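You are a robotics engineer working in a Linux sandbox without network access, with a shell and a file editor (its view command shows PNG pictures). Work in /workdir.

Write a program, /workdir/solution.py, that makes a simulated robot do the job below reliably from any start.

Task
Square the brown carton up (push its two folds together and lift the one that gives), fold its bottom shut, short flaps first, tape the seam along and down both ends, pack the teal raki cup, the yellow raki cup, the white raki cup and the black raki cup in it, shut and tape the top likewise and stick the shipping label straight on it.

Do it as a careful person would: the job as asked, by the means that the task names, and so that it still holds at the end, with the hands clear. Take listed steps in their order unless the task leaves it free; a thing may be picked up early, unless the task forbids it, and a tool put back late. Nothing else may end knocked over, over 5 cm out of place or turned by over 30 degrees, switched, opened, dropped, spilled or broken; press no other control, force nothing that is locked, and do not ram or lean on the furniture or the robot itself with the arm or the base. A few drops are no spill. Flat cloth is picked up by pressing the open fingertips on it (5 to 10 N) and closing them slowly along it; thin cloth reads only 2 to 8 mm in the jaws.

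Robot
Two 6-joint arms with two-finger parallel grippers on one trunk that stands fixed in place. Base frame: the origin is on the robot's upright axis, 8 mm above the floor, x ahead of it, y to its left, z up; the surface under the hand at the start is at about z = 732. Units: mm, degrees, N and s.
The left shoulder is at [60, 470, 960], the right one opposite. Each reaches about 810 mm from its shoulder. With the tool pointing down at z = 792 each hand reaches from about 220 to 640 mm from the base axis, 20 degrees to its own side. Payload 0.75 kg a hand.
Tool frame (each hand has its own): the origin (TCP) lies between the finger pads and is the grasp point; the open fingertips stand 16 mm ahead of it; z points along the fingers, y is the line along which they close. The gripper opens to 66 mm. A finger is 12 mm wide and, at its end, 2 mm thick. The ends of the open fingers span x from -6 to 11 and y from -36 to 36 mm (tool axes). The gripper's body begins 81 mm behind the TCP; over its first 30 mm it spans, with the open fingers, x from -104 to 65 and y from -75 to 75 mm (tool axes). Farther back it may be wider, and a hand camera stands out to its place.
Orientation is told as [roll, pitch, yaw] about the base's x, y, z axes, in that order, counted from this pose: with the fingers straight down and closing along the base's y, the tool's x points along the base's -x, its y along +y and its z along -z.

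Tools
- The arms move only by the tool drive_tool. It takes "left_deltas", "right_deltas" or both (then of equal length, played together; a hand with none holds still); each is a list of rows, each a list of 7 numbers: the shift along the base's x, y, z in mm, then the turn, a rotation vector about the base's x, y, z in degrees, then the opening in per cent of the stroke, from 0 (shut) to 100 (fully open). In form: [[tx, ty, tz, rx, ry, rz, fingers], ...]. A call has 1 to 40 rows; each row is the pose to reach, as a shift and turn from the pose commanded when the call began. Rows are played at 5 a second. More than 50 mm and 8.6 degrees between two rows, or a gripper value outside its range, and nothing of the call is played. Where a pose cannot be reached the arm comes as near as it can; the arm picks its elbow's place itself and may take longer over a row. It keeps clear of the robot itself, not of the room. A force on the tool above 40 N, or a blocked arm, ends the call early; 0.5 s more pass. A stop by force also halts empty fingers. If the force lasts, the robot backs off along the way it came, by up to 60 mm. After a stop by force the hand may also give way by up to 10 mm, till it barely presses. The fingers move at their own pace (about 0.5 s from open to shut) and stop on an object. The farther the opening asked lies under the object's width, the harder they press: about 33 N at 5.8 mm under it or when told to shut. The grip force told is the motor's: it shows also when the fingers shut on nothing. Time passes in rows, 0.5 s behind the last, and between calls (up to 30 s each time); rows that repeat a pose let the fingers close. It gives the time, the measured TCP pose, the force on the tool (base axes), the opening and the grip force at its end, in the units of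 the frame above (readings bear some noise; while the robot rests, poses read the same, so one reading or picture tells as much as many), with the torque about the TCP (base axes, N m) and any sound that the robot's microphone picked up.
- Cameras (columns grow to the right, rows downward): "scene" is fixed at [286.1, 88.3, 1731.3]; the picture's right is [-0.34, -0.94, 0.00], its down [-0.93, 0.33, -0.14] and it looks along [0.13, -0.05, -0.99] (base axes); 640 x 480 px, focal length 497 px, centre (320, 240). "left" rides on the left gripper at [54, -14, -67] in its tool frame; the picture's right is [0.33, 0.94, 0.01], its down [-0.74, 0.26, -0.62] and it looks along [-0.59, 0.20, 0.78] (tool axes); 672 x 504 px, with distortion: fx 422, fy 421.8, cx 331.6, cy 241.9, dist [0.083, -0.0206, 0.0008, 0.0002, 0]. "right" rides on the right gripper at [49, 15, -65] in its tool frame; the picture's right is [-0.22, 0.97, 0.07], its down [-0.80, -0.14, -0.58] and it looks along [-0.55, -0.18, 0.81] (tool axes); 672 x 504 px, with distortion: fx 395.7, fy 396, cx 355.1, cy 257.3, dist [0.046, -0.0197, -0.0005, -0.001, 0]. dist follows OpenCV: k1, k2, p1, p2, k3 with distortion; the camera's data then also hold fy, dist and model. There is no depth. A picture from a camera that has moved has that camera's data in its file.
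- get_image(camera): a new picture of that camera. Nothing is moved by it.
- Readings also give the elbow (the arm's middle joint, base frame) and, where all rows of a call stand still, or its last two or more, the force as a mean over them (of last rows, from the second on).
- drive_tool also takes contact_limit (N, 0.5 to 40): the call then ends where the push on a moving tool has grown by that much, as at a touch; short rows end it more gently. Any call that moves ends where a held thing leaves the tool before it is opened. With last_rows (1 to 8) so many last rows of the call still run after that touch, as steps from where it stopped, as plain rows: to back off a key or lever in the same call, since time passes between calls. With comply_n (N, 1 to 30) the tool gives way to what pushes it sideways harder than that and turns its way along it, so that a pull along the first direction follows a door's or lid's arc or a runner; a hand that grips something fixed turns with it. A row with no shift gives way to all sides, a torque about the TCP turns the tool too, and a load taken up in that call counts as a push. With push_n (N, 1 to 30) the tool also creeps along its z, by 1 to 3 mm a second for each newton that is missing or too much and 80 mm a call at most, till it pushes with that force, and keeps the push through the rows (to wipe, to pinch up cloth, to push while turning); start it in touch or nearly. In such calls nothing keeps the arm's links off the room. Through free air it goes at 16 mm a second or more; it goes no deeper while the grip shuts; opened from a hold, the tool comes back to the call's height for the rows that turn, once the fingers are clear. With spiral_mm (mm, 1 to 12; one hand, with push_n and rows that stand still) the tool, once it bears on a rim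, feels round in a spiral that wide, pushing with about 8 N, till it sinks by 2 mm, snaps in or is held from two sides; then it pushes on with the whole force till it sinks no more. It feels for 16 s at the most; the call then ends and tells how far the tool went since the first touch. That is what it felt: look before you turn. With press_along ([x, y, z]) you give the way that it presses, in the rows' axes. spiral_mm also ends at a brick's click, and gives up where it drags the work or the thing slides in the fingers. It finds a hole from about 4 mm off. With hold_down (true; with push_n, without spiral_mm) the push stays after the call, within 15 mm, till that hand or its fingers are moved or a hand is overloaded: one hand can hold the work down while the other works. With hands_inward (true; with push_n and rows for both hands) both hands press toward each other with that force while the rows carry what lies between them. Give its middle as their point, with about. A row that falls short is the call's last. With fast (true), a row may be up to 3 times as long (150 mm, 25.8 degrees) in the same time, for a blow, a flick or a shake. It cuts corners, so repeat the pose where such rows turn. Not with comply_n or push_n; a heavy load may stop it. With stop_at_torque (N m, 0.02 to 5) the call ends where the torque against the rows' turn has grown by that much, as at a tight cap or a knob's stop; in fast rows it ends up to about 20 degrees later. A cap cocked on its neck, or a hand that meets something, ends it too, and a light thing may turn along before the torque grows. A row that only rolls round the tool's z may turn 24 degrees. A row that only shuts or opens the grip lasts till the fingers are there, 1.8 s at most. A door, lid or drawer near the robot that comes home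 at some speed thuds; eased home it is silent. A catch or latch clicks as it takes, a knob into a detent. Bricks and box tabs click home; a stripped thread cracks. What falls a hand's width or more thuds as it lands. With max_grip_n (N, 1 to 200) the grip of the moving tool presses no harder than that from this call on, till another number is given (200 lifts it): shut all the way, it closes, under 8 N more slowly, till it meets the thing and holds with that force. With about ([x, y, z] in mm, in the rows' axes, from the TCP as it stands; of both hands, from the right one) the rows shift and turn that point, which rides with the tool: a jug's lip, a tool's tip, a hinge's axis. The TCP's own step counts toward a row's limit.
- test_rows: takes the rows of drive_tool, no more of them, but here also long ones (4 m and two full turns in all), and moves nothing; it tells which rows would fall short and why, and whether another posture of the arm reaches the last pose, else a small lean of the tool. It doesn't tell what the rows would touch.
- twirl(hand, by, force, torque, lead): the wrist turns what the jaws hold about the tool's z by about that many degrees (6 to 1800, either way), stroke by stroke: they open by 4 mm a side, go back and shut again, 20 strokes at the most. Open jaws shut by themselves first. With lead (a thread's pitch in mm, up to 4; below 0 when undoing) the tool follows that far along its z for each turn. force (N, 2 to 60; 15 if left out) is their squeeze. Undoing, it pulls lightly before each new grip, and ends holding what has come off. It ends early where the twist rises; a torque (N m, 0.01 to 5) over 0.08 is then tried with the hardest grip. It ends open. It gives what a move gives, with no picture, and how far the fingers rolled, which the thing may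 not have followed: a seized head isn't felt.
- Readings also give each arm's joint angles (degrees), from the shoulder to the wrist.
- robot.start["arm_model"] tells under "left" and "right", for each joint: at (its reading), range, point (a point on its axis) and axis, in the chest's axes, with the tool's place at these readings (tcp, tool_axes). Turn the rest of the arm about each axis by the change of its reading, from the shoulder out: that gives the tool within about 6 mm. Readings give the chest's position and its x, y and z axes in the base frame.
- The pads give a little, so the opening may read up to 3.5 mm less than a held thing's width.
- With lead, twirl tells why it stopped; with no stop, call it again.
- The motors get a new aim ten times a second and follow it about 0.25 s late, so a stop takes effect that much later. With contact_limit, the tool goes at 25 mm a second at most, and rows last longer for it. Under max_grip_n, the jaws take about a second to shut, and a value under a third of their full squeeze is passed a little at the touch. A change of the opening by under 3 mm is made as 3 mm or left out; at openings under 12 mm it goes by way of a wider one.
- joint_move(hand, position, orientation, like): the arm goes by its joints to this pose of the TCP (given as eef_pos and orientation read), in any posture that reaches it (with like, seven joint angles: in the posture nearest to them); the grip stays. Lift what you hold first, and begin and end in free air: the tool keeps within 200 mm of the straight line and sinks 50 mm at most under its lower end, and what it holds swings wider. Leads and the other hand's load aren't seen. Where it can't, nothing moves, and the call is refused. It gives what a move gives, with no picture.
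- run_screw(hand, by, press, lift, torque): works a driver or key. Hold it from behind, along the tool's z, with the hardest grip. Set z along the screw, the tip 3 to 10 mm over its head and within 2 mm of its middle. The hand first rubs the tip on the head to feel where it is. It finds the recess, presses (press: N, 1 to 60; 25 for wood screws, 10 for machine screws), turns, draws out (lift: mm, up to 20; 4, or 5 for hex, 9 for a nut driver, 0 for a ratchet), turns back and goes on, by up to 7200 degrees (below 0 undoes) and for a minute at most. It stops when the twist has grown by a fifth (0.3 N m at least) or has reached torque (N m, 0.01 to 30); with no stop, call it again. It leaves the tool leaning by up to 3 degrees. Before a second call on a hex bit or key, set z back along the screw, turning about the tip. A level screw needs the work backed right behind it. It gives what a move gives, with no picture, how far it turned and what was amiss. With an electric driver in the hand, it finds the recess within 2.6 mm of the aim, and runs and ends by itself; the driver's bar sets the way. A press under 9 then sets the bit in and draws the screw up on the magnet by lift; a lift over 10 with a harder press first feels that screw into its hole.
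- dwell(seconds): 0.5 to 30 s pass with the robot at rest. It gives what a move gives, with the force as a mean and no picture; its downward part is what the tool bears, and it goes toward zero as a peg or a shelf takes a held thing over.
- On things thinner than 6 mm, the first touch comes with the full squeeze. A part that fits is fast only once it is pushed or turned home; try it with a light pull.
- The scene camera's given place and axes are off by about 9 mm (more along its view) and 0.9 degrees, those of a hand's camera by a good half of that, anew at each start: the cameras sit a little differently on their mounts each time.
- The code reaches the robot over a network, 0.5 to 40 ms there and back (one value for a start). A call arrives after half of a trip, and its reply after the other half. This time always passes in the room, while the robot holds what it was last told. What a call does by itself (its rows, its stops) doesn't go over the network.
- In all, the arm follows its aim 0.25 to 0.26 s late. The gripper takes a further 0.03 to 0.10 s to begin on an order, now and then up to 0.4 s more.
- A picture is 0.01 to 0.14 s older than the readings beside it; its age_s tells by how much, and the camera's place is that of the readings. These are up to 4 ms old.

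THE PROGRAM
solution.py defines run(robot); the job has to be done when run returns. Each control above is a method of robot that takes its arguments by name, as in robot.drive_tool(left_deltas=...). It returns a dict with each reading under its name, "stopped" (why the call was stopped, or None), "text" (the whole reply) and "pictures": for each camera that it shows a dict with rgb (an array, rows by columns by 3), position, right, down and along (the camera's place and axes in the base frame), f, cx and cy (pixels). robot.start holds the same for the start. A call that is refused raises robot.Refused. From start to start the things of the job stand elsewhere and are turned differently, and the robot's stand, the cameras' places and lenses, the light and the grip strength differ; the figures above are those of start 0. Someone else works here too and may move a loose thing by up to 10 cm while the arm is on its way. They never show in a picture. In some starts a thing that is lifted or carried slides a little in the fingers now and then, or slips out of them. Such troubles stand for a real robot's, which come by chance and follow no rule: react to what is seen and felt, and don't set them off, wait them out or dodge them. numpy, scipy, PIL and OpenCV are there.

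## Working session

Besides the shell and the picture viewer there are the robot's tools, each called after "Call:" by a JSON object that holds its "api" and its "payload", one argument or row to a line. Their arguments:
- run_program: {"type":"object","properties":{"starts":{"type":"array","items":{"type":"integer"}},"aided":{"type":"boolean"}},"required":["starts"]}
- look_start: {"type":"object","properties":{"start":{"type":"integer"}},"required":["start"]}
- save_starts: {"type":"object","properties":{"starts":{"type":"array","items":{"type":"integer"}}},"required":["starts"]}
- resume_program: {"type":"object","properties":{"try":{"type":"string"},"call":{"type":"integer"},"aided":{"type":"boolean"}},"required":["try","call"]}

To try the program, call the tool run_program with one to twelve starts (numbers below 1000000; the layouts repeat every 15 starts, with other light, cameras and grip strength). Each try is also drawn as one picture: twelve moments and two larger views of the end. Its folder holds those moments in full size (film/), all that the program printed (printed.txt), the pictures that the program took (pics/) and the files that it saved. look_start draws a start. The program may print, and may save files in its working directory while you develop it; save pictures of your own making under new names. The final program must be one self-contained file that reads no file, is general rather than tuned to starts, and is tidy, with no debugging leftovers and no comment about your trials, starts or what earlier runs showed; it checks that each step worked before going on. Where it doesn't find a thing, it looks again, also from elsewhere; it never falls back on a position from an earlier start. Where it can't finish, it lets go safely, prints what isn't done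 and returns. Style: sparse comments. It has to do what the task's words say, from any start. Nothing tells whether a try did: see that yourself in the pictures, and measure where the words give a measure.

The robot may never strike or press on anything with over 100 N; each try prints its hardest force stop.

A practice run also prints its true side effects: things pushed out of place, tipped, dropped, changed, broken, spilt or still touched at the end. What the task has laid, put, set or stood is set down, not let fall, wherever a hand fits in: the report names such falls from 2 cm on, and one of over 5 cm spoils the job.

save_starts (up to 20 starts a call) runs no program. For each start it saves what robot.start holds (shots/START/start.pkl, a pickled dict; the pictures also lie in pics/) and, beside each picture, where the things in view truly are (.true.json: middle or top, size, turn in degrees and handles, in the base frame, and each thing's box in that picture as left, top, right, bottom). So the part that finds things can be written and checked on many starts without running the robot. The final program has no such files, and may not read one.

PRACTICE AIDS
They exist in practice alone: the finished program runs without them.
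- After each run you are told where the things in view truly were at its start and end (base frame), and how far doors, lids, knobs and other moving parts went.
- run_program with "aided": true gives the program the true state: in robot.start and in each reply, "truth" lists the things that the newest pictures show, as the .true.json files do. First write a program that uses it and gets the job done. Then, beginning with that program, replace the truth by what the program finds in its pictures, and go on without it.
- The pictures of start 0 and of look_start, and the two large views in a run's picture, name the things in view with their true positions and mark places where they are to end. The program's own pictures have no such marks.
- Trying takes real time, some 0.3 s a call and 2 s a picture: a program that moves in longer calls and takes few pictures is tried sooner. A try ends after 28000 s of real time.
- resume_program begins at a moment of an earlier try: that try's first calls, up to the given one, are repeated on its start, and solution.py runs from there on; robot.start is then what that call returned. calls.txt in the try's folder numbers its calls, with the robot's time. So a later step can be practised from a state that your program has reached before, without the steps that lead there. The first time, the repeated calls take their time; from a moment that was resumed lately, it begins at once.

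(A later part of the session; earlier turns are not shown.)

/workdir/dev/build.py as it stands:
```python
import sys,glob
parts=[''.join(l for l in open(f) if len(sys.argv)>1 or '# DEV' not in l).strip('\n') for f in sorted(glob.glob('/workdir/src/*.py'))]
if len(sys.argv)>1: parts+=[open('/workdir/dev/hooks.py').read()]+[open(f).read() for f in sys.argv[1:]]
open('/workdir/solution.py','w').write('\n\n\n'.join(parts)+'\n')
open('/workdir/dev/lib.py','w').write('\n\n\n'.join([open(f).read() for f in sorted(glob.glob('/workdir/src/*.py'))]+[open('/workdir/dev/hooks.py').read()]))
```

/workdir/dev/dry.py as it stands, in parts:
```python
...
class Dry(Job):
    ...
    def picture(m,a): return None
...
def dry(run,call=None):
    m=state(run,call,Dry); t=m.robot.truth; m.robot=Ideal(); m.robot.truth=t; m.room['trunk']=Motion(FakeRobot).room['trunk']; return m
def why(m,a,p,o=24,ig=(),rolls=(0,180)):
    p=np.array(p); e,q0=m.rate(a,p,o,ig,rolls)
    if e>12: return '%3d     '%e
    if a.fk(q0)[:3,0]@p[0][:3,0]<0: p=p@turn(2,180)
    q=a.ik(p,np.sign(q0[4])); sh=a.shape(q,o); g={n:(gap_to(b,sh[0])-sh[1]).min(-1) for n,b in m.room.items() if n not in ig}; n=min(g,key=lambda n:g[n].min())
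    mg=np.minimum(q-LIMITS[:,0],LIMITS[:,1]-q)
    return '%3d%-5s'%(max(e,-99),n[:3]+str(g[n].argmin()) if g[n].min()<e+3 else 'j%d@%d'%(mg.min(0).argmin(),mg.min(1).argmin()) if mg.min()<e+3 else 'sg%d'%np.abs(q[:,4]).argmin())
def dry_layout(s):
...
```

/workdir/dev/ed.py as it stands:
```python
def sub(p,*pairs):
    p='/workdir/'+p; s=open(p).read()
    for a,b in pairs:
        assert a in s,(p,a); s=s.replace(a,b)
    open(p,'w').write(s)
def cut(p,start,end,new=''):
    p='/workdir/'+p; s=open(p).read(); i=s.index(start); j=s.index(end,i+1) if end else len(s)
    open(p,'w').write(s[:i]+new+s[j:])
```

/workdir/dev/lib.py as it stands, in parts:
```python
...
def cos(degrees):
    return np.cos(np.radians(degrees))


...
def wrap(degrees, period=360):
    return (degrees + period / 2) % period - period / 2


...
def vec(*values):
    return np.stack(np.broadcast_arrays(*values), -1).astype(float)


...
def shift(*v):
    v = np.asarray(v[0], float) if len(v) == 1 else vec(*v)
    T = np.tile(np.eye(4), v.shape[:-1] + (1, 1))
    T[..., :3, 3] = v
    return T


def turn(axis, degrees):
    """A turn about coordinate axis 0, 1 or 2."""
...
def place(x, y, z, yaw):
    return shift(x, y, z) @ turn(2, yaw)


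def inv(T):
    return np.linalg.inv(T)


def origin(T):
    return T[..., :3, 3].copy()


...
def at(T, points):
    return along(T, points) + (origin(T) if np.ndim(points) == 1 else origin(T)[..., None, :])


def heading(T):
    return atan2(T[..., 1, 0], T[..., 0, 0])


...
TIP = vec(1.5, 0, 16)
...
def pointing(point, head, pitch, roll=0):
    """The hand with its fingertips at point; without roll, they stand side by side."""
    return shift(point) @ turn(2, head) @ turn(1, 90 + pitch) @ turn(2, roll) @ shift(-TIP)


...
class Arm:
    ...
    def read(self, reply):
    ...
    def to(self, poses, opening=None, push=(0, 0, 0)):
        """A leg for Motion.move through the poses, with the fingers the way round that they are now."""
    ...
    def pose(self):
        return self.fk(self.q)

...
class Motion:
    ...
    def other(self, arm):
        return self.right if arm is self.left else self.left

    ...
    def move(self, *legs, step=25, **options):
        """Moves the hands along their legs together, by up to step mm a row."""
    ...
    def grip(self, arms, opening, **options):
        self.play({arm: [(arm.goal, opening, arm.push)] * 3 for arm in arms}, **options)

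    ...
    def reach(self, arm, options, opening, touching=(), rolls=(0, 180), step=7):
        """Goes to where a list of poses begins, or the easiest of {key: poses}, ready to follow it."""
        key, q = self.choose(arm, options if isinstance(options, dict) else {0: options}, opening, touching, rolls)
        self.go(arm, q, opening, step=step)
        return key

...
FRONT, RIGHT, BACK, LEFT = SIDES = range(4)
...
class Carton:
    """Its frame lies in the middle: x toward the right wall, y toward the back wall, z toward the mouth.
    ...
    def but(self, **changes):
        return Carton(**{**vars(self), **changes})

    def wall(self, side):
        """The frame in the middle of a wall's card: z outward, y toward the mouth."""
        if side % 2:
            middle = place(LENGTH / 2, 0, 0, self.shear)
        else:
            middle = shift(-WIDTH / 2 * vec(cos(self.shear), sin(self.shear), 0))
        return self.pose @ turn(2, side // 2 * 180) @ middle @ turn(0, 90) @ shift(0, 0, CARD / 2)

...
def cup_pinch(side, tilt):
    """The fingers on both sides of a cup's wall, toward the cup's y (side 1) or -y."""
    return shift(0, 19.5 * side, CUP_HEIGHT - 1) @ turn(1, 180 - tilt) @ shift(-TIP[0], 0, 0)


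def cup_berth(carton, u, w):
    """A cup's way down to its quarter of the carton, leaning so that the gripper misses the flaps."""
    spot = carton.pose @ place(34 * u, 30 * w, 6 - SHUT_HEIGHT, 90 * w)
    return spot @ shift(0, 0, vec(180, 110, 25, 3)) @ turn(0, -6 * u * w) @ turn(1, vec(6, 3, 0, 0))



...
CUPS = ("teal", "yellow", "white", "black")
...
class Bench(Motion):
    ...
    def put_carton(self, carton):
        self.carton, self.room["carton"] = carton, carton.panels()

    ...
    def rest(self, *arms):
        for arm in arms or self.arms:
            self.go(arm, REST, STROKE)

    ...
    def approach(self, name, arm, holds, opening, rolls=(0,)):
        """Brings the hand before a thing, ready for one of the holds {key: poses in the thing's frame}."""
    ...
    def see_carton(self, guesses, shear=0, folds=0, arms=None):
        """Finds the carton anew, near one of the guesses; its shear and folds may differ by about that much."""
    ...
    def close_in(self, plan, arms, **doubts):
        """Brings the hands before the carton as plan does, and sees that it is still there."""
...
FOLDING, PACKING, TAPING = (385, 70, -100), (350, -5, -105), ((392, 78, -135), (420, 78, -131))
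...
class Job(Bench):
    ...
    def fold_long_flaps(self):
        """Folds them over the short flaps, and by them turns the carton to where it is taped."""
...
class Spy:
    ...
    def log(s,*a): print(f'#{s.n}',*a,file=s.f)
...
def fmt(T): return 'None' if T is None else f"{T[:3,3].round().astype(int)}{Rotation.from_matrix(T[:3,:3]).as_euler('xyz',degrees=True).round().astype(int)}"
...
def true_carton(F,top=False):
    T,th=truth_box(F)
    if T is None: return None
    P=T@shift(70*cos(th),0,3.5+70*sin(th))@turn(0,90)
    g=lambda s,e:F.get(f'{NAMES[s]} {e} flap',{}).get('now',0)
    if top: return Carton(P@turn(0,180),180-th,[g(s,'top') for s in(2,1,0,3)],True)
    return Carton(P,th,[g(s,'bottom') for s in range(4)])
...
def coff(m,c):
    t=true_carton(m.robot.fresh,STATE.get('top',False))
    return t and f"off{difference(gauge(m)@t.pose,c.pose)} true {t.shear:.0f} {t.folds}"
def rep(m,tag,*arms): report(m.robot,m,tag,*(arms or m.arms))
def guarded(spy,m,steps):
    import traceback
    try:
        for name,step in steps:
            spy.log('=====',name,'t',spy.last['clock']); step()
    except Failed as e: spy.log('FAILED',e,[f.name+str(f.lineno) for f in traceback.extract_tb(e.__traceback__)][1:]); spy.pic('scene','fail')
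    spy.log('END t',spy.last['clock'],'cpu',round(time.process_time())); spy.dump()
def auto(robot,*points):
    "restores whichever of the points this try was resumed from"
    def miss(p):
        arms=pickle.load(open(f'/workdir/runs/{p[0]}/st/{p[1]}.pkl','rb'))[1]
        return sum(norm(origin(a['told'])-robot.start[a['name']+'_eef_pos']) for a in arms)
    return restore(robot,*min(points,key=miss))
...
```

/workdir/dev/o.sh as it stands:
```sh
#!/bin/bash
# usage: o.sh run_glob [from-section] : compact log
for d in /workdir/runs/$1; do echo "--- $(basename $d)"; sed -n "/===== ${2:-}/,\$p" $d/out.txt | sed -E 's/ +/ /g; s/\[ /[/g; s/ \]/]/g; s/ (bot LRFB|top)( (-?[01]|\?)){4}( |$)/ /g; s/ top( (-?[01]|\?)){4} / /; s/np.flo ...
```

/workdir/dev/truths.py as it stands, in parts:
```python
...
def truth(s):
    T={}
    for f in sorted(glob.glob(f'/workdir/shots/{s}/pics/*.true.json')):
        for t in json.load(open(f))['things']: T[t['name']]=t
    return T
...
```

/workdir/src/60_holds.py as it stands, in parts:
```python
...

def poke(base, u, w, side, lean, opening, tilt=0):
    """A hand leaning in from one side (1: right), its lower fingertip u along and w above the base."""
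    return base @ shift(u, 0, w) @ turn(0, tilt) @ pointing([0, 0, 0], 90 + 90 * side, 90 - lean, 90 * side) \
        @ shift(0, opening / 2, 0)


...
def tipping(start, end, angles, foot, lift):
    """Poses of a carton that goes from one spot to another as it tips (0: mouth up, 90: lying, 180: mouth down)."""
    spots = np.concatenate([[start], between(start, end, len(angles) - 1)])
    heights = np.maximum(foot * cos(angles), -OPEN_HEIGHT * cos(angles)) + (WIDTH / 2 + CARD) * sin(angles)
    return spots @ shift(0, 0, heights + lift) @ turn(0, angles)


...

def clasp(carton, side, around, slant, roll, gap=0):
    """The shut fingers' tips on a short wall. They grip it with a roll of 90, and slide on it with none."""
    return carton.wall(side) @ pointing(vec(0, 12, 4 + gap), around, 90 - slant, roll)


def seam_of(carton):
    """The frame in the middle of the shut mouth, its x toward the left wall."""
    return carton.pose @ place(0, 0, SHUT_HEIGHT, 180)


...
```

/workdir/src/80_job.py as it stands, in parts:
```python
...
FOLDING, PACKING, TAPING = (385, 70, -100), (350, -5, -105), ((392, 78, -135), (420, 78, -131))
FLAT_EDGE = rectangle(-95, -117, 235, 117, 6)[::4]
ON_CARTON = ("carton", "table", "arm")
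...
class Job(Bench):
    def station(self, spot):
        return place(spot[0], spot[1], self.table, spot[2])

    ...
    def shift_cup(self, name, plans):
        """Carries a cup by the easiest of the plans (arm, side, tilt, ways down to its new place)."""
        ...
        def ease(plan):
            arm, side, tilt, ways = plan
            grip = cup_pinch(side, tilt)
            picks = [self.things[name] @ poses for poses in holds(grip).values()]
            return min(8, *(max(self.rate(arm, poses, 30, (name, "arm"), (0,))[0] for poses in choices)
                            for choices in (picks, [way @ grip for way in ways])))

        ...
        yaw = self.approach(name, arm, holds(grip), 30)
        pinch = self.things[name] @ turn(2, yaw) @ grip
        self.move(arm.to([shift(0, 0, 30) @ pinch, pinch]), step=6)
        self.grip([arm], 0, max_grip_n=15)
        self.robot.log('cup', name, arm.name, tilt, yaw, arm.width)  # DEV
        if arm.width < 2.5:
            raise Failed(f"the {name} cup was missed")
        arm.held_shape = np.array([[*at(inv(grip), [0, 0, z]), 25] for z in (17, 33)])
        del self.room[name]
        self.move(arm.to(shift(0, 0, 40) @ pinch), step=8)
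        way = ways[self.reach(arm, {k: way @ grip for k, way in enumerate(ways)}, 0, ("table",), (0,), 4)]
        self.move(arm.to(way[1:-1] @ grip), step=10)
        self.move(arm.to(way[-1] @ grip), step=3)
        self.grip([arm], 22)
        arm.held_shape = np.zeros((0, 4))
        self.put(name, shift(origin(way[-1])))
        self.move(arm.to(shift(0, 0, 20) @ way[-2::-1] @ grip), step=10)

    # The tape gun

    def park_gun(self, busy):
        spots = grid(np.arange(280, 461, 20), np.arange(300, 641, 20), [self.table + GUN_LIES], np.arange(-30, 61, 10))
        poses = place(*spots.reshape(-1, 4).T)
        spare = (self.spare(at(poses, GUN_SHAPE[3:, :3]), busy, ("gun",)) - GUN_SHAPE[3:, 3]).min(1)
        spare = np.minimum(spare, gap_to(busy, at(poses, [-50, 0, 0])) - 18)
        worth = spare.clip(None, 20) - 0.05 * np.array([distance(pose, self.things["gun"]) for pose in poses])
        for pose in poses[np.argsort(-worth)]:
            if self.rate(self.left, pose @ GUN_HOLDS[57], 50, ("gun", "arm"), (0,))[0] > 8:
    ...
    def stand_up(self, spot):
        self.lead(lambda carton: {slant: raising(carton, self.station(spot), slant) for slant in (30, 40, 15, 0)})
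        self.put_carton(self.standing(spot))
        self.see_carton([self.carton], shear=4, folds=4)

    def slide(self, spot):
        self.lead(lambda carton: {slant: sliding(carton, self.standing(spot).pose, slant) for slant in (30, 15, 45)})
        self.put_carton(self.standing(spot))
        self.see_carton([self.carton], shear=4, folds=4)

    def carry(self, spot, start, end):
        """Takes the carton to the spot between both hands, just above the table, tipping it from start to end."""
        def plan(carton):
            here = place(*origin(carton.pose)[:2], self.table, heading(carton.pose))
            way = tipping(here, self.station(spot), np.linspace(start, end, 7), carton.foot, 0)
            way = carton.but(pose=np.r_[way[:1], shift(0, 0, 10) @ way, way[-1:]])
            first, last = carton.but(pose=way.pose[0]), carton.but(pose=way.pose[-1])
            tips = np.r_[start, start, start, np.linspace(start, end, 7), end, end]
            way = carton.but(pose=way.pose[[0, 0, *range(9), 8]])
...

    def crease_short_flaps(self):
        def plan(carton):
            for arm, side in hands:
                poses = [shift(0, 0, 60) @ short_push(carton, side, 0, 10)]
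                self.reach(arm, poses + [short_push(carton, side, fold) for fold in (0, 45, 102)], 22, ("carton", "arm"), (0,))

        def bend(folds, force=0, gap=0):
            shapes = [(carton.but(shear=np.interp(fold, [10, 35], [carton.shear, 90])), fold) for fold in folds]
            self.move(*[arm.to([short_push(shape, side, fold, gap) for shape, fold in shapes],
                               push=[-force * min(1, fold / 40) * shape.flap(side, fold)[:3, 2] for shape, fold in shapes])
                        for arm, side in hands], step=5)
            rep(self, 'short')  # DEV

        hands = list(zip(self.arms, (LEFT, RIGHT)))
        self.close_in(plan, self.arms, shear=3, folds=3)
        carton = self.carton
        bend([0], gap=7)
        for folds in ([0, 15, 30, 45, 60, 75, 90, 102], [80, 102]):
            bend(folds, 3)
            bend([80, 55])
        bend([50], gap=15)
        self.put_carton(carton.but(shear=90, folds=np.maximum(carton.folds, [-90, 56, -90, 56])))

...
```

```bash
cd /workdir && cat > /tmp/e.py <<'EOF'
import sys; sys.path.insert(0,'/workdir/dev')
from ed import *
cut('src/60_holds.py','def clasp(','def seam_of','''def clasp(carton, around, gap):
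    """Both fingertips on the left wall, steeply enough for their pads to grip it."""
    return carton.wall(LEFT) @ pointing(vec(-45, 0, 3 + gap), around, 77)


def pivot(carton, askew, pitch, gap):
    """The shut fingers opposite the clasp, for the carton to turn about."""
    return pointing(origin(carton.wall(RIGHT) @ shift(45, 0, 5 + gap)), heading(carton.pose) + 180 + askew, pitch)


''')
cut('src/80_job.py','    def carry(self','    def crease_short','''    def lay_down(self):
        """Tips the carton from its open flaps on to its side, between both hands."""
        def plan(carton):
            here = place(*origin(carton.pose)[:2], self.table, heading(carton.pose))
            way = tipping(here, self.station(LYING), np.linspace(180, 90, 7), carton.foot, 0)
            way = carton.but(pose=np.r_[way[[0, 0, 0]], shift(0, 0, 15) @ way, way[[-1, -1]]])
            gaps = np.r_[25, 8, np.zeros(9), 20]
            holds = {left: {around: clasp(way, around, gaps) for around in (10, -10, -30)},
                     right: {a: pivot(way, *a, gaps) for a in itertools.product((45, 35), (30, 40, 50))}}
            return way, {arm: options[self.reach(arm, options, 50 * (arm is left), ("carton", "arm"))]
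                         for arm, options in holds.items()}

        left, right = self.arms
        way, ways = self.close_in(plan, self.arms)
        self.move(*[arm.to(ways[arm][1:3]) for arm in self.arms], step=5)
        for k in range(2, 11):
            self.move(*[arm.to(ways[arm][k], push=-6 * arm.sign * way.pose[k, :3, 0]) for arm in self.arms], step=6)
            t = true_carton(self.robot.fresh, True)  # DEV
            self.robot.log(k, coff(self, way.but(pose=way.pose[k])), *[at(inv(STATE['g'] @ t.pose) @ a.pose, TIP).round() for a in self.arms], left.force, right.force)  # DEV
        self.move(*[arm.to(ways[arm][-2:]) for arm in self.arms], step=5)
        self.put_carton(way.but(pose=way.pose[-1]))
        self.see_carton([self.carton], shear=1, folds=3)

''')
sub('src/80_job.py',('FLAT_EDGE =','LYING = (420, 70, -112)\nFLAT_EDGE ='))
EOF
python3 /tmp/e.py; cat > exp/x.py <<'EOF'
def run(robot):
    spy,m=auto(robot,('084_start1',379))
    STATE['top']=True
    m.put_carton(Carton(m.carton.pose@turn(0,180),90,sealed=True))
    guarded(spy,m,[('lay',m.lay_down),('up',lambda:m.stand_up(PACKING))])
EOF
python3 dev/build.py exp/x.py
```

```text
(no output)
```

Call:
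{"api": "resume_program", "payload": {
  "try": "084_start1",
  "call": 379,
  "aided": true
}}

```text
start 1: the program ran to its end; ended at 1029 s after 60 calls; force stops 0; side effects: none; picture: runs/087_start1/film.png
truly, at the start (base frame, mm): teal raki cup middle [432.0, -163.0, 759.0], turned 63.0 degrees; brown carton inside top [460.0, 289.0, 808.0], turned -108.0 degrees; yellow raki cup middle [378.0, 8.0, 759.0], turned -8.0 degrees; white raki cup middle [311.0, -171.0, 759.0], turned 150.0 degrees; black raki cup middle [465.0, -69.0, 759.0], turned 8.0 degrees; shipping label middle [581.0, -146.0, 809.0], turned -113.0 degrees; label feeder middle [605.0, -157.0, 772.0], turned -113.0 degrees; brown carton back bottom flap middle [378.0, 168.0, 745.0], turned to 0.0 degrees (shut 90.0, open 0.0); brown carton right bottom flap middle [374.0, 143.0, 738.0], turned to -0.0 degrees (shut 90.0, open 0.0); brown carton right wall middle [448.0, 119.0, 738.0], turned to 2.0 degrees (shut 90.0, open 0.0); brown carton right top flap middle [522.0, 96.0, 738.0], turned to -0.0 degrees (shut 90.0, open 0.0); brown carton back wall middle [456.0, 143.0, 745.0], turned to 178.0 degrees (shut 90.0, open 0.0); brown carton back top flap middle [533.0, 119.0, 745.0], turned to 0.0 degrees (shut 90.0, open 0.0); brown carton front bottom flap middle [421.0, 301.0, 736.0], turned to 0.0 degrees (shut 90.0, open 0.0); brown carton left bottom flap middle [432.0, 324.0, 742.0], turned to 0.0 degrees (shut 90.0, open 0.0); brown carton left wall middle [506.0, 301.0, 742.0], turned to 2.0 degrees (shut 90.0, open 0.0)
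truly, at the end (base frame, mm): brown carton middle [418.0, -27.0, 782.0], turned -106.0 degrees; teal raki cup middle [432.0, -163.0, 759.0], turned 63.0 degrees; brown carton inside top [349.0, -7.0, 742.0], turned -106.0 degrees; yellow raki cup middle [376.0, -241.0, 759.0], turned -29.0 degrees; white raki cup middle [311.0, -171.0, 759.0], turned 150.0 degrees; black raki cup middle [478.0, -247.0, 759.0], turned -6.0 degrees; shipping label middle [581.0, -146.0, 809.0], turned -113.0 degrees; brown carton right top flap middle [323.0, -101.0, 859.0], turned to -0.1 degrees (shut 90.0, open 0.0); brown carton left top flap middle [375.0, 86.0, 859.0], turned to -0.0 degrees (shut 90.0, open 0.0); brown carton right wall middle [323.0, -101.0, 782.0], turned to 89.9 degrees (shut 90.0, open 0.0); brown carton left wall middle [375.0, 86.0, 782.0], turned to 89.9 degrees (shut 90.0, open 0.0); brown carton back top flap middle [279.0, 12.0, 863.0], turned to -1.0 degrees (shut 90.0, open 0.0); brown carton front top flap middle [420.0, -27.0, 863.0], turned to -2.2 degrees (shut 90.0, open 0.0); brown carton right bottom flap middle [333.0, -66.0, 740.0], turned to 89.8 degrees (shut 90.0, open 0.0); brown carton back wall middle [280.0, 12.0, 782.0], turned to 90.1 degrees (shut 90.0, open 0.0); brown carton left bottom flap middle [366.0, 51.0, 740.0], turned to 89.8 degrees (shut 90.0, open 0.0)
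truly, parts that move: brown carton back bottom flap turns from 90 (shut) to 0 (open) degrees: 0 at the start, 0 to 90.3 on the way, 90.2 at the end; brown carton right bottom flap turns from 90 (shut) to 0 (open) degrees: -0 at the start, -0 to 89.9 on the way, 89.8 at the end; brown carton right wall turns from 90 (shut) to 0 (open) degrees: 2 at the start, 2 to 89.9 on the way, 89.9 at the end; brown carton right top flap turns from 90 (shut) to 0 (open) degrees: -0 at the start, -0.1 to -0 on the way, -0.1 at the end; brown carton back wall turns from 90 (shut) to 0 (open) degrees: 178 at the start, 90.1 to 178 on the way, 90.1 at the end; brown carton back top flap turns from 90 (shut) to 0 (open) degrees: 0 at the start, -1 to 0 on the way, -1 at the end; brown carton front bottom flap turns from 90 (shut) to 0 (open) degrees: 0 at the start, 0 to 90.3 on the way, 90.2 at the end; brown carton left bottom flap turns from 90 (shut) to 0 (open) degrees: 0 at the start, 0 to 89.9 on the way, 89.8 at the end
```

```bash
cd /workdir && dev/o.sh '087_*' lay
```

```text
--- 087_start1
#379 ===== lay t 906.2
#386 close in 0.95
#388 2 off[1 2 -0.4 -0.1 0.2 -0.3] true 90 [0 -0.1 0.5 -0] [-101 44 -1] [100 45 -0] [8 6.5 -0.8] [-6.8 -5.7 1.1]
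#389 3 off[0.5 1.9 1.9 -0.9 0.4 -0.6] true 90 [0 -0.1 0.5 -0] [-102 44 -1] [100 45 -0] [10.7 8 -2.1] [-8.2 -7.6 -2.3]
#390 4 off[2.4 1.7 1.8 -0.8 0.1 -0.2] true 90 [0 -0.1 0.5 -0] [-102 44 -1] [100 44 -1] [7.1 6 -1.9] [-4.6 -4.5 -2.3]
#391 5 off[3.9 2.7 1.1 -0.4 -0.1 0.8] true 90 [0 -0.1 0.5 -0] [-102 44 -1] [100 43 -2] [7.4 6.6 -1.9] [-6.1 -6.3 -2.6]
#392 6 off[5.5 1 2.9 -1 -0.1 0.5] true 90 [0 -0.1 0.5 -0] [-102 44 -1] [100 43 -3] [6.6 7.1 -2.5] [-7.4 -9.7 0.4]
#393 7 off[5.1 1.4 3.1 -0.7 -0.1 0.7] true 90 [0 -0.1 0.5 -0] [-102 44 -1] [100 43 -4] [2.6 7.2 0.7] [-5.2 -9.4 -0.4]
#394 8 off[4.7 1.9 2.4 -0.7 -0.2 0.6] true 90 [0 -0.1 0.5 -0] [-102 44 -1] [100 43 -5] [1.3 10.2 0] [-4.7 -10.3 0.5]
#395 9 off[5.9 2.2 1.7 -0.8 -0.2 0.8] true 90 [0 -0.1 0.5 -0] [-102 44 -1] [100 44 -6] [-0.4 9.2 1] [-4.8 -10 -0.3]
#396 10 off[4.8 2.9 -0.7 -0.3 -0.2 0.7] true 90 [0 -0.1 0.5 -0] [-102 44 -1] [100 44 -6] [0.5 12.9 2.7] [-5.2 -11.9 3]
#412 carton [417 68 807][90 0 -112] 90 [-1 -1 0 1] 0.95 off[-1 -2.8 -0.3 -0.1 -0.3 -0.6] true 90 [0 -0.1 0.5 -0]
#412 ===== up t 970.9
#416 close in 0.93
#420 led wall 90 90 90 bot LRFB 90 90 90 ? [417 -26 788][91 2 -105] L e[-2 -1 0] F[-3 4 0] w2
#421 down wall 90 90 90 bot LRFB 90 90 90 ? [420 -28 783][90 1 -106] L e[3 -1 12] F[3 -2 5] w2
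#439 carton [352 -4 781][0 0 -106] 91 [1 -2 -4 1] 0.93 off[-0.3 -0.3 0.1 0 -0 -0.3] true 90 [-1 -0.1 -2.2 -0]
#439 END t 1028.7 cpu 7
```

```bash
cd /workdir
cat > /tmp/e.py <<'EOF'
import sys; sys.path.insert(0,'/workdir/dev')
from ed import *
cut('src/80_job.py','        for k in range(2, 11):','        self.move(*[arm.to(ways[arm][-2:])','''        self.move(*[arm.to(ways[arm][2:-1], push=-6 * arm.sign * way.pose[2:-1, :3, 0]) for arm in self.arms], step=6)
''')
sub('src/80_job.py',('''    # The tape gun
''','''    def pack(self):
        for name, (u, w) in zip(CUPS, BERTHS):
            self.shift_cup(name, [(arm, u * w, 15, [cup_berth(self.carton, u, w)]) for arm in self.arms[::-1]])
            t = self.robot.truth[name + ' raki cup']; self.robot.log('packed', at(inv(self.carton.pose) @ STATE['g'], t['centre']), t['tilt'], coff(self, self.carton))  # DEV

    # The tape gun
'''),('0, ("table",), (0,), 4)]','0, ("table", "carton"), (0,), 4)]'),
('''        grip = cup_pinch(side, tilt)
        yaw =''','''        grip = cup_pinch(side, tilt)
        self.rest(self.other(arm))
        yaw ='''),
('FLAT_EDGE =','BERTHS = ((-1, 1), (1, 1), (-1, -1), (1, -1))\nFLAT_EDGE ='),
('''        self.grip([arm], 22)
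''','''        rep(self, 'set', arm)  # DEV
        self.grip([arm], 22)
'''))
EOF
python3 /tmp/e.py; cat > exp/x.py <<'EOF'
def run(robot):
    spy,m=auto(robot,('087_start1',439))
    guarded(spy,m,[('pack',m.pack),('slide',lambda:m.slide(FOLDING)),('crease',m.crease_short_flaps),('hold',m.hold_short_flaps),('long',m.fold_long_flaps),('tape',m.tape)])
EOF
python3 dev/build.py exp/x.py
```

```text
(no output)
```

Call:
{"api": "resume_program", "payload": {
  "try": "087_start1",
  "call": 439,
  "aided": true
}}

```text
start 1: the program ran to its end; ended at 1282 s after 98 calls; force stops 0; side effects: pk carton left top is still touched; pk carton right top is still touched; picture: runs/088_start1/film.png
truly, at the start (base frame, mm): teal raki cup middle [432.0, -163.0, 759.0], turned 63.0 degrees; brown carton inside top [460.0, 289.0, 808.0], turned -108.0 degrees; yellow raki cup middle [378.0, 8.0, 759.0], turned -8.0 degrees; white raki cup middle [311.0, -171.0, 759.0], turned 150.0 degrees; black raki cup middle [465.0, -69.0, 759.0], turned 8.0 degrees; shipping label middle [581.0, -146.0, 809.0], turned -113.0 degrees; label feeder middle [605.0, -157.0, 772.0], turned -113.0 degrees; brown carton back bottom flap middle [378.0, 168.0, 745.0], turned to 0.0 degrees (shut 90.0, open 0.0); brown carton right bottom flap middle [374.0, 143.0, 738.0], turned to -0.0 degrees (shut 90.0, open 0.0); brown carton right wall middle [448.0, 119.0, 738.0], turned to 2.0 degrees (shut 90.0, open 0.0); brown carton right top flap middle [522.0, 96.0, 738.0], turned to -0.0 degrees (shut 90.0, open 0.0); brown carton back wall middle [456.0, 143.0, 745.0], turned to 178.0 degrees (shut 90.0, open 0.0); brown carton back top flap middle [533.0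, 119.0, 745.0], turned to 0.0 degrees (shut 90.0, open 0.0); brown carton front bottom flap middle [421.0, 301.0, 736.0], turned to 0.0 degrees (shut 90.0, open 0.0); brown carton left bottom flap middle [432.0, 324.0, 742.0], turned to 0.0 degrees (shut 90.0, open 0.0); brown carton left wall middle [506.0, 301.0, 742.0], turned to 2.0 degrees (shut 90.0, open 0.0)
truly, at the end (base frame, mm): brown carton middle [451.0, 53.0, 782.0], turned -99.0 degrees; teal raki cup middle [414.0, 93.0, 766.0], turned -26.0 degrees; brown carton inside top [380.0, 64.0, 742.0], turned -99.0 degrees; yellow raki cup middle [402.0, 26.0, 766.0], turned -33.0 degrees; white raki cup middle [350.0, 102.0, 766.0], turned 179.0 degrees; black raki cup middle [340.0, 34.0, 766.0], turned 99.0 degrees; shipping label middle [581.0, -146.0, 809.0], turned -113.0 degrees; brown carton left top flap middle [390.0, 126.0, 815.0], turned to 103.7 degrees (shut 90.0, open 0.0); brown carton right top flap middle [370.0, 3.0, 815.0], turned to 103.7 degrees (shut 90.0, open 0.0); brown carton back top flap middle [308.0, 76.0, 863.0], turned to -1.1 degrees (shut 90.0, open 0.0); brown carton back wall middle [309.0, 76.0, 782.0], turned to 90.1 degrees (shut 90.0, open 0.0); brown carton front top flap middle [453.0, 52.0, 863.0], turned to -3.4 degrees (shut 90.0, open 0.0); brown carton back bottom flap middle [344.0, 70.0, 736.0], turned to 90.0 degrees (shut 90.0, open 0.0); brown carton right wall middle [364.0, -31.0, 782.0], turned to 89.9 degrees (shut 90.0, open 0.0); brown carton front bottom flap middle [416.0, 58.0, 736.0], turned to 90.0 degrees (shut 90.0, open 0.0); brown carton left bottom flap middle [390.0, 125.0, 740.0], turned to 89.7 degrees (shut 90.0, open 0.0)
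truly, parts that move: brown carton back bottom flap turns from 90 (shut) to 0 (open) degrees: 0 at the start, 0 to 90.3 on the way, 90 at the end; brown carton right bottom flap turns from 90 (shut) to 0 (open) degrees: -0 at the start, -0 to 89.9 on the way, 89.7 at the end; brown carton right wall turns from 90 (shut) to 0 (open) degrees: 2 at the start, 2 to 89.9 on the way, 89.9 at the end; brown carton right top flap turns from 90 (shut) to 0 (open) degrees: -0 at the start, -0.1 to 104.7 on the way, 103.7 at the end; brown carton back wall turns from 90 (shut) to 0 (open) degrees: 178 at the start, 90.1 to 178 on the way, 90.1 at the end; brown carton back top flap turns from 90 (shut) to 0 (open) degrees: 0 at the start, -1.1 to 0 on the way, -1.1 at the end; brown carton front bottom flap turns from 90 (shut) to 0 (open) degrees: 0 at the start, 0 to 90.3 on the way, 90 at the end; brown carton left bottom flap turns from 90 (shut) to 0 (open) degrees: 0 at the start, 0 to 89.9 on the way, 89.7 at the end
```

```bash
cd /workdir && sed -i 's/s\/np.float64\/\/g;/s\/np.float64\/\/g; s\/ wall( (89|90|91|\\?)){3} bot LRFB( (89|90|91|\\?)){4} top\/ top\/;/' dev/o.sh; dev/o.sh '088_*' pack
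```

```text
--- 088_start1
#439 ===== pack t 1028.7
#445 spot teal 1 [435 -161 733][0 0 0] 0.46 [-0.5 -1.6 0.4 0]
#447 cup teal right 15 80 4.9
#451 set top -0 -0 -2 ? [420 -27 782][90 0 -106] R e[-1 1 -1] F[0 1 0] w5
#453 packed [-34.1 28.9 -15.9] 0 off[-0.3 -0.3 0.1 -0 -0.1 -0.3] true 90 [0 -0.1 -2.2 -0]
#457 spot yellow 1 [384 -237 733][0 0 0] 0.45 [4.1 0.5 0.4 0]
#459 cup yellow right 15 0 4.9
#463 set top -0 ? -2 ? [420 -27 782][90 0 -106] R e[-1 -1 -1] F[1 2 3] w4
#465 packed [33.6 28.6 -15.9] 0 off[-0.3 -0.3 0.1 0 -0.1 -0.3] true 90 [0 0 -2.2 -0]
#469 spot white 1 [317 -170 733][0 0 0] 0.43 [2.5 -3 0.4 0]
#471 cup white right 15 140 5.2
#475 set top -0 ? -2 -1 [420 -27 782][90 0 -106] R e[-1 -1 -2] F[-1 0 0] w5
#477 packed [-32.7 -34.1 -15.9] 0 off[-0.3 -0.3 0.1 0 -0 -0.3] true 90 [-1 -0.1 -2.2 -0]
#482 spot black 1 [482 -242 733][0 0 0] 0.45 [0.9 1.9 0.4 0]
#484 cup black right 15 60 3.8
#488 set top -0 ? -2 ? [420 -27 782][90 0 -106] R e[0 0 -1] F[0 0 1] w4
#490 packed [35.7 -33.3 -15.9] 0 off[-0.3 -0.3 0.1 0 -0.1 -0.3] true 90 [0 0 -2.2 -0]
#490 ===== slide t 1172.0
#494 close in 0.91
#497 led top ? -0 -4 -1 [445 39 782][90 0 -101] L e[-2 -2 -1] F[4 -4 -1] w2
#498 down top ? -0 -3 -1 [452 51 782][90 0 -100] L e[-2 -3 -1] F[4 -4 -2] w2
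#516 carton [384 67 781][0 0 -99] 90 [0 0 -3 2] 0.92 off[1 0.1 0.2 0 0 0.3] true 90 [-1 -0.1 -3.4 -0]
#516 ===== crease t 1219.5
#522 close in 0.92
#523 short top -0 -0 -3 ? [452 51 782][90 0 -100] L e[1 1 0] F[0 0 1] w22 R e[0 0 0] F[0 0 2] w22
#525 short top 105 103 -3 ? [452 51 782][90 0 -100] L e[3 1 0] F[0 1 4] w21 R e[0 0 1] F[1 1 3] w22
#526 short top 57 54 -3 ? [452 51 782][90 0 -100] L e[0 -1 -1] F[2 -2 0] w22 R e[0 0 1] F[3 3 0] w22
#527 short top 105 105 -3 ? [452 51 782][90 0 -100] L e[1 0 0] F[2 0 4] w21 R e[0 -1 0] F[1 -1 3] w22
#528 short top 56 55 -3 ? [452 51 782][90 0 -100] L e[-1 0 0] F[2 -1 -1] w22 R e[0 -1 1] F[2 2 -1] w22
#529 short top 56 55 -3 ? [452 51 782][90 0 -100] L e[-1 0 0] F[2 -2 -1] w22 R e[0 0 0] F[2 2 -1] w22
#529 ===== hold t 1255.2
#532 held top 56 100 -3 ? [452 52 782][90 0 -99] L e[-1 0 -1] F[-2 1 0] w66 R e[-1 0 1] F[-1 -2 5] w60
#535 both top 103 103 -3 ? [452 52 782][90 0 -99] L e[2 2 -3] F[2 -2 4] w66 R e[-1 0 -1] F[0 0 2] w60
#536 span top 104 104 -3 ? [452 52 782][90 0 -99] L e[1 2 -3] F[1 -1 5] w66 R e[0 1 1] F[1 2 -1] w60
#536 ===== long t 1281.7
#536 FAILED the right hand has no room to work ['fold_long_flaps1662', 'take1631', 'reach467', 'choose382']
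#537 END t 1281.7 cpu 8
```

```bash
cd /workdir && cat > /tmp/t1.py <<'EOF'
exec(open('/workdir/dev/dry.py').read())
m=dry('088_*',536)
for n in CUPS: del m.room[n]
try: m.fold_long_flaps()
except Failed as e: print(e)
EOF
python3 /tmp/t1.py
```

```text
(no output)
```

```bash
cd /workdir && cat > /tmp/e.py <<'EOF'
import sys; sys.path.insert(0,'/workdir/dev')
from ed import *
sub('src/80_job.py',('''            t = self.robot.truth[name + ' raki''','''            del self.room[name]
            t = self.robot.truth[name + ' raki'''))
sub('src/60_holds.py',('''

def poke(''','''

# The way of the fingertips that hold the label: along it from its middle, above it, their pitch.
LABEL_PEEL = np.array([[-43, 0], [-45, 3], [-60, 10], [-90, 25], [-130, 50], [-130, 80]])
LABEL_LAY = np.array([[-39, 80, 10], [-37, 45, 5], [-37, 35, 5], [-38, 28, 8], [-39, 20, 13], [-40, 12, 20], [-41, 8, 27]])
LABEL_LEAVE = np.array([[-70, 9, 27], [-100, 60, 27]])


def poke('''))
open('/workdir/src/60_holds.py','a').write('''

def label_pinch(s, h, pitch):
    return pointing(vec(s, 0, h), 0, pitch, 90)
''')
open('/workdir/src/80_job.py','a').write('''
    # The label

    def take_label(self):
        arm = self.right
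        self.rest(self.left)
        holds = {pitch: label_pinch(*np.r_[[[-85, 45], [-75, 0]], LABEL_PEEL].T, pitch) for pitch in (20, 27, 34)}
        hold = holds[self.approach("label", arm, holds, 24, (0, 180))]
        way = self.things["label"] @ hold
        self.move(arm.to(way[1:3]), step=5)
        self.grip([arm], 0, max_grip_n=200)
        lablog(self, 'pinched')  # DEV
        self.move(arm.to(way[3:]), step=5)
        arm.held_shape = np.array([[x, 0, z, 25] for x in (-20, 20) for z in (25, 60, 95)])
        lablog(self, 'peeled')  # DEV

    def stick_label(self):
        def pressing(spot, s, aside, h, pitch):
            return spot @ pointing(vec(s, aside, h + 6 * cos(pitch)), -90, pitch)

        def press_at(s, aside):
            self.move(left.to(pressing(spot, s, aside, 12, pitch)), step=10)
            self.move(left.to(pressing(spot, s, aside, 0, pitch), push=-5 * Z), step=3)

        def lift(h):
            self.move(left.to(shift(0, 0, h) @ left.target), step=6)

        left, right = self.arms
        spots = {aside: seam_of(self.carton) @ shift(0, aside, 0) for aside in (-26, 26)}
        way = label_pinch(*np.r_[LABEL_LAY, LABEL_LEAVE].T)
        spot = spots[self.reach(right, {k: spot @ way for k, spot in spots.items()}, 0, ("carton",), step=4)]
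        lablog(self, 'over', spot)  # DEV
        self.move(right.to(spot @ label_pinch(*LABEL_LAY.T)), step=4)
        pitch = self.reach(left, {pitch: pressing(spot, 25, 0, vec(50, 0), pitch) for pitch in (72, 60)}, 0, ("carton", "arm"))
        press_at(25, 0)
        lablog(self, 'pressed', spot)  # DEV
        self.grip([right], 8)
        right.held_shape = np.zeros((0, 4))
        self.move(right.to(spot @ label_pinch(*LABEL_LEAVE.T)), step=4)
        lift(12)
        self.rest(right)
        for s, aside in ((0, 0), (42, 24), (42, -24), (-42, -24), (-42, 24)):
            press_at(s, aside)
            lift(12)
        lift(50)
        lablog(self, 'done', spot)  # DEV
''')
open('/workdir/dev/hooks.py','a').write('''def lablog(m,tag,spot=None):
    m.picture(m.right); t=m.robot.fresh.get('shipping label'); G=STATE['g']
    m.robot.log(tag,t and (at(inv(m.right.pose)@G,t['centre']).round(),spot is not None and at(inv(spot)@G,t['centre']).round(),round(wrap(t['yaw']+90-heading(m.things['label'] if spot is None else spot),180),1),t['tilt']),m.right.width)
''')
EOF
python3 /tmp/e.py; cat > exp/x.py <<'EOF'
def run(robot):
    spy,m=auto(robot,('088_start1',536))
    for n in CUPS: del m.room[n]
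    guarded(spy,m,[('long',m.fold_long_flaps),('tape',m.tape),('take',m.take_label),('stick',m.stick_label)])
EOF
python3 dev/build.py exp/x.py;  cat > /tmp/t1.py <<'EOF'
exec(open('/workdir/dev/dry.py').read())
lib.lablog=lambda *a:0
m=dry('088_*',536)
for n in CUPS: del m.room[n]
m.fold_long_flaps(); m.put_carton(m.carton.but(folds=[90]*4)); m.take_label(); m.stick_label()
EOF
python3 /tmp/t1.py
```

```text
  NO right {20: ' -8car5 ', 27: ' -9car5 ', 34: ' -4car5 '}Traceback (most recent call last):
  File "/tmp/t1.py", line 5, in <module>
    m.fold_long_flaps(); m.put_carton(m.carton.but(folds=[90]*4)); m.take_label(); m.stick_label()
                                                                   ~~~~~~~~~~~~^^
  File "/workdir/dev/lib.py", line 1759, in take_label
    hold = holds[self.approach("label", arm, holds, 24, (0, 180))]
                 ~~~~~~~~~~~~~^^^^^^^^^^^^^^^^^^^^^^^^^^^^^^^^^^^
  File "/workdir/dev/lib.py", line 1214, in approach
    key = self.reach(arm, {k: thing @ poses for k, poses in holds.items()}, opening, (name,), rolls)
  File "/workdir/dev/lib.py", line 469, in reach
    key, q = self.choose(arm, options if isinstance(options, dict) else {0: options}, opening, touching, rolls)
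             ~~~~~~~~~~~^^^^^^^^^^^^^^^^^^^^^^^^^^^^^^^^^^^^^^^^^^^^^^^^^^^^^^^^^^^^^^^^^^^^^^^^^^^^^^^^^^^^^^^
  File "<string>", line 22, in choose
  File "/workdir/dev/lib.py", line 384, in choose
    raise Failed(f"the {arm.name} hand has no room to work")
lib.Failed: the right hand has no room to work
```

```bash
cd /workdir && cat > /tmp/t1.py <<'EOF'
exec(open('/workdir/dev/dry.py').read())
for s in range(15):
    m=dry_layout(s)
    for n in CUPS: del m.room[n]
    m.put_carton(Carton(m.station(TAPING[1])@shift(0,0,47.5),90,[90]*4,True))
    L=m.things['label']
    print(s,fmt(L),*[why(m,m.right,L@label_pinch(*np.r_[[[-85, 45], [-75, 0]], LABEL_PEEL].T, p),24,('label','arm'),(r,)) for r in (0,180) for p in (20,27,34)],'|',*[why(m,m.right,L@label_pinch(*np.r_[[[-75, 35], [-70, 0],[-43,0],[-60,12],[-80,50],[-80,130]]].T, p),24,('label','arm'),(r,)) for r in (0,180) for p in (20,27,34)])
EOF
python3 /tmp/t1.py; cat runs/057*/out.txt | sed -E 's/ +/ /g; s/array//g' | cut -c1-150
```

```text
0 [ 425 -184  807][  0   0 -12] -25tru6  -18sg2    -8sg2   -25tru6  -18sg2    -9sg2   | -12tru1    2tru1   15      -12tru1    2tru1   15     
1 [ 581 -146  809][  0   0 -23]  -3car5   -3car5    0car1   -7car1   -1car5    1car1  |  -1car1    1car0    2car1   -7car1    3car0    4car1 
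2 [ 467 -158  809][ 0  0 21]  -1tru1   15       15       -1tru1   15       15      |   0tru1   15       15        0tru1   15       15     
3 [ 593 -312  815][ 0  0 40]  15       15       15       15       15       15      |  15       15       15       15       15       15     
4 [ 575 -321  807][ 0  0 33]  15       15       15       15       15       15      |  15       15       15       15       15       15     
5 [ 517 -218  814][ 0  0 15]  15       15       15       15       15       15      |  15       15       15       15       15       15     
6 [ 560 -167  823][  0   0 -30]   0car5    0car5    1car1   -6car1    2car5    3car1  |   2car1    2car0    3car1   -6car1    4car1    5car1 
7 [ 570 -307  825][  0   0 -26]  15       15       15       15       15       15      |  15       15       15       15       15       15     
8 [ 525 -204  821][0 0 0]  15       15       15       15       15       15      |  15       15       15       15       15       15     
9 [ 546 -266  809][ 0  0 -1]  15       15       15       15       15       15      |  15       15       15       15       15       15     
10 [ 552 -290  810][ 0  0 14]  15       15       15       15       15       15      |  15       15        7sg5    15       15        7sg5  
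11 [ 521 -149  820][  0   0 -18]  10car2   15       15       -7car2    7car2   15      |  10car2   15       15       -7car2    7car2   15     
12 [ 578 -192  809][ 0  0 -5]  15       15       15       15       15       15      |  15       15       15       15       15       15     
13 [ 603 -181  820][  0   0 -13]  15       15       15        0car1   14       15      |  15       15       15        1car1   15       15     
14 [ 579 -266  818][0 0 4]  15       15       15       15       15       15      |  15       15       15       15       15       15     
#189 at (([ 1., 16., 52.]), [570.0, -307.0, 825.0], -116.0, 0, [824.0, 826.0]) e [-1. 0. -3.] [-1.4 -1.7 1.4] 23.7 [ 41. 40. 108. -94. 62. -120.]
#190 grip (([-0., 14., 53.]), [571.0, -308.0, 828.0], -116.0, 0, [825.0, 831.0]) e [1. 1. 2.] [-9.9 -1.5 9.4] 1.8 [ 41. 40. 108. -95. 63. -119.]
#192 s-45 (([ 1., 13., 53.]), [567.0, -308.0, 831.0], -116.0, 7, [825.0, 838.0]) e [ 3. -3. 3.] [3.6 1.1 0. ] 0.2 [ 41. 39. 109. -94. 63. -120.]
#193 s-60 (([ 0., 12., 54.]), [553.0, -299.0, 833.0], -115.0, 5, [825.0, 842.0]) e [ 1. 0. -0.] [ 3.5 1.7 -1.5] 0.2 [ 44. 37. 110. -92. 64. -120.]
#195 s-90 (([ 0., 4., 55.]), [523.0, -285.0, 840.0], -115.0, 16, [825.0, 855.0]) e [ 0. 0. -1.] [ 1.8 1.9 -1.6] 0.2 [ 48. 34. 113. -88. 66. -120.]
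#196 s-130 (([ 0., -11., 54.]), [482.0, -264.0, 851.0], -115.0, 35, [821.0, 880.0]) e [ 0. 1. -1.] [ 2.5 0.4 -1.1] 0.2 [ 54. 29. 115. -82. 69. -123.]
#198 s-130 (([ 0., -11., 54.]), [481.0, -265.0, 920.0], -115.0, 35, [891.0, 949.0]) e [-0. -0. -2.] [ 0.1 -1.3 -1.1] 0.2 [ 54. 19. 115. -78. 71. -135.
```

```bash
cd /workdir && cat > /tmp/e.py <<'EOF'
import sys; sys.path.insert(0,'/workdir/dev')
from ed import *
cut('src/60_holds.py','def label_pinch',None,'''def label_pinch(s, h, pitch, askew):
    return pointing(vec(s, 0, h), 0, pitch, 90) @ shift(TIP) @ turn(1, askew) @ shift(-TIP)
''')
sub('src/60_holds.py',('LABEL_PEEL = np.array([[-43, 0], [-45, 3], [-60, 10], [-90, 25], [-130, 50], [-130, 80]])','LABEL_PEEL = np.array([[-78, 40], [-70, 0], [-43, 0], [-45, 3], [-60, 10], [-85, 30], [-100, 70], [-100, 110]])'))
sub('src/80_job.py',('''        holds = {pitch: label_pinch(*np.r_[[[-85, 45], [-75, 0]], LABEL_PEEL].T, pitch) for pitch in (20, 27, 34)}
        hold = holds[self.approach("label", arm, holds, 24, (0, 180))]
        way = self.things["label"] @ hold
''','''        holds = {(pitch, askew): label_pinch(*LABEL_PEEL.T, pitch, askew) for askew in (0, 15, 25) for pitch in (20, 27, 34)}
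        pitch, askew = self.approach("label", arm, holds, 24, (0, 180))
        way = self.things["label"] @ holds[pitch, askew]
'''),("""        lablog(self, 'peeled')  # DEV
""","""        lablog(self, f'peeled {pitch} {askew}')  # DEV
        return askew
"""),('''        spots = {aside: seam_of''','''        askew = self.take_label()
        spots = {aside: seam_of'''),('LABEL_LEAVE].T)','LABEL_LEAVE].T, askew)'),('LABEL_LAY.T)','LABEL_LAY.T, askew)'),('LABEL_LEAVE.T)','LABEL_LEAVE.T, askew)'))
EOF
python3 /tmp/e.py; sed -i "s/('take',m.take_label),//" exp/x.py; python3 dev/build.py exp/x.py; cat > /tmp/t1.py <<'EOF'
exec(open('/workdir/dev/dry.py').read())
lib.lablog=lambda m,t,*a:t[:4]=='peel' and print(t)
for s in (0,1,6,11):
    m=dry_layout(s)
    for n in CUPS: del m.room[n]
    m.put_carton(Carton(m.station(TAPING[1])@shift(0,0,47.5),90,[90]*4,True))
    if s==0:
        for k in (0,15,25): print(k,[why(m,m.right,seam_of(m.carton)@shift(0,a,0)@label_pinch(*np.r_[LABEL_LAY, LABEL_LEAVE].T,k),0,('carton',),(r,)) for a in (-26,26) for r in (0,180)])
    m.stick_label()
EOF
python3 /tmp/t1.py
```

```text
0 [' 15     ', ' 15     ', '  9tru2 ', '  7tru3 ']
15 [' 15     ', ' 15     ', ' 15     ', ' 15     ']
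25 [' 15     ', ' 15     ', ' 15     ', ' 15     ']
peeled 34 0
peeled 20 15
peeled 20 15
peeled 27 0
```

Call:
{"api": "resume_program", "payload": {
  "try": "088_start1",
  "call": 536,
  "aided": true
}}

```text
start 1: the program ran to its end; ended at 1472 s after 78 calls; force stops 0; side effects: pk carton back top is still touched; pk gun is still touched; picture: runs/089_start1/film.png
truly, at the start (base frame, mm): teal raki cup middle [432.0, -163.0, 759.0], turned 63.0 degrees; brown carton inside top [460.0, 289.0, 808.0], turned -108.0 degrees; yellow raki cup middle [378.0, 8.0, 759.0], turned -8.0 degrees; white raki cup middle [311.0, -171.0, 759.0], turned 150.0 degrees; black raki cup middle [465.0, -69.0, 759.0], turned 8.0 degrees; shipping label middle [581.0, -146.0, 809.0], turned -113.0 degrees; label feeder middle [605.0, -157.0, 772.0], turned -113.0 degrees; brown carton back bottom flap middle [378.0, 168.0, 745.0], turned to 0.0 degrees (shut 90.0, open 0.0); brown carton right bottom flap middle [374.0, 143.0, 738.0], turned to -0.0 degrees (shut 90.0, open 0.0); brown carton right wall middle [448.0, 119.0, 738.0], turned to 2.0 degrees (shut 90.0, open 0.0); brown carton right top flap middle [522.0, 96.0, 738.0], turned to -0.0 degrees (shut 90.0, open 0.0); brown carton back wall middle [456.0, 143.0, 745.0], turned to 178.0 degrees (shut 90.0, open 0.0); brown carton back top flap middle [533.0, 119.0, 745.0], turned to 0.0 degrees (shut 90.0, open 0.0); brown carton front bottom flap middle [421.0, 301.0, 736.0], turned to 0.0 degrees (shut 90.0, open 0.0); brown carton left bottom flap middle [432.0, 324.0, 742.0], turned to 0.0 degrees (shut 90.0, open 0.0); brown carton left wall middle [506.0, 301.0, 742.0], turned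 to 2.0 degrees (shut 90.0, open 0.0)
truly, at the end (base frame, mm): brown carton middle [473.0, 28.0, 782.0], turned -130.0 degrees; teal raki cup middle [461.0, 82.0, 766.0], turned -56.0 degrees; yellow raki cup middle [417.0, 30.0, 766.0], turned -64.0 degrees; white raki cup middle [411.0, 122.0, 766.0], turned 150.0 degrees; shipping label middle [581.0, -146.0, 809.0], turned -113.0 degrees; brown carton front top flap middle [452.0, 45.0, 851.0], turned to 48.3 degrees (shut 90.0, open 0.0); brown carton back top flap middle [383.0, 103.0, 851.0], turned to 48.7 degrees (shut 90.0, open 0.0); brown carton left top flap middle [457.0, 121.0, 826.0], turned to 86.7 degrees (shut 90.0, open 0.0); red tape gun middle [267.0, -104.0, 954.0], turned 77.0 degrees; brown carton right top flap middle [378.0, 27.0, 826.0], turned to 86.7 degrees (shut 90.0, open 0.0); brown carton left wall middle [480.0, 148.0, 782.0], turned to 89.8 degrees (shut 90.0, open 0.0); brown carton back wall middle [362.0, 120.0, 782.0], turned to 90.2 degrees (shut 90.0, open 0.0); brown carton left bottom flap middle [457.0, 121.0, 740.0], turned to 89.7 degrees (shut 90.0, open 0.0); brown carton front bottom flap middle [445.0, 51.0, 736.0], turned to 90.0 degrees (shut 90.0, open 0.0); brown carton right wall middle [355.0, 0.0, 782.0], turned to 89.8 degrees (shut 90.0, open 0.0); label feeder middle [605.0, -157.0, 772.0], turned -113.0 degrees
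truly, parts that move: brown carton back bottom flap turns from 90 (shut) to 0 (open) degrees: 0 at the start, 0 to 90.2 on the way, 90 at the end; brown carton right bottom flap turns from 90 (shut) to 0 (open) degrees: -0 at the start, -0 to 89.8 on the way, 89.7 at the end; brown carton right wall turns from 90 (shut) to 0 (open) degrees: 2 at the start, 2 to 89.9 on the way, 89.8 at the end; brown carton right top flap turns from 90 (shut) to 0 (open) degrees: -0 at the start, -0.1 to 105.4 on the way, 86.7 at the end; brown carton back wall turns from 90 (shut) to 0 (open) degrees: 178 at the start, 90.1 to 178 on the way, 90.2 at the end; brown carton back top flap turns from 90 (shut) to 0 (open) degrees: 0 at the start, -1.1 to 90.3 on the way, 48.7 at the end; brown carton front bottom flap turns from 90 (shut) to 0 (open) degrees: 0 at the start, 0 to 90.2 on the way, 90 at the end; brown carton left bottom flap turns from 90 (shut) to 0 (open) degrees: 0 at the start, 0 to 89.8 on the way, 89.7 at the end
```

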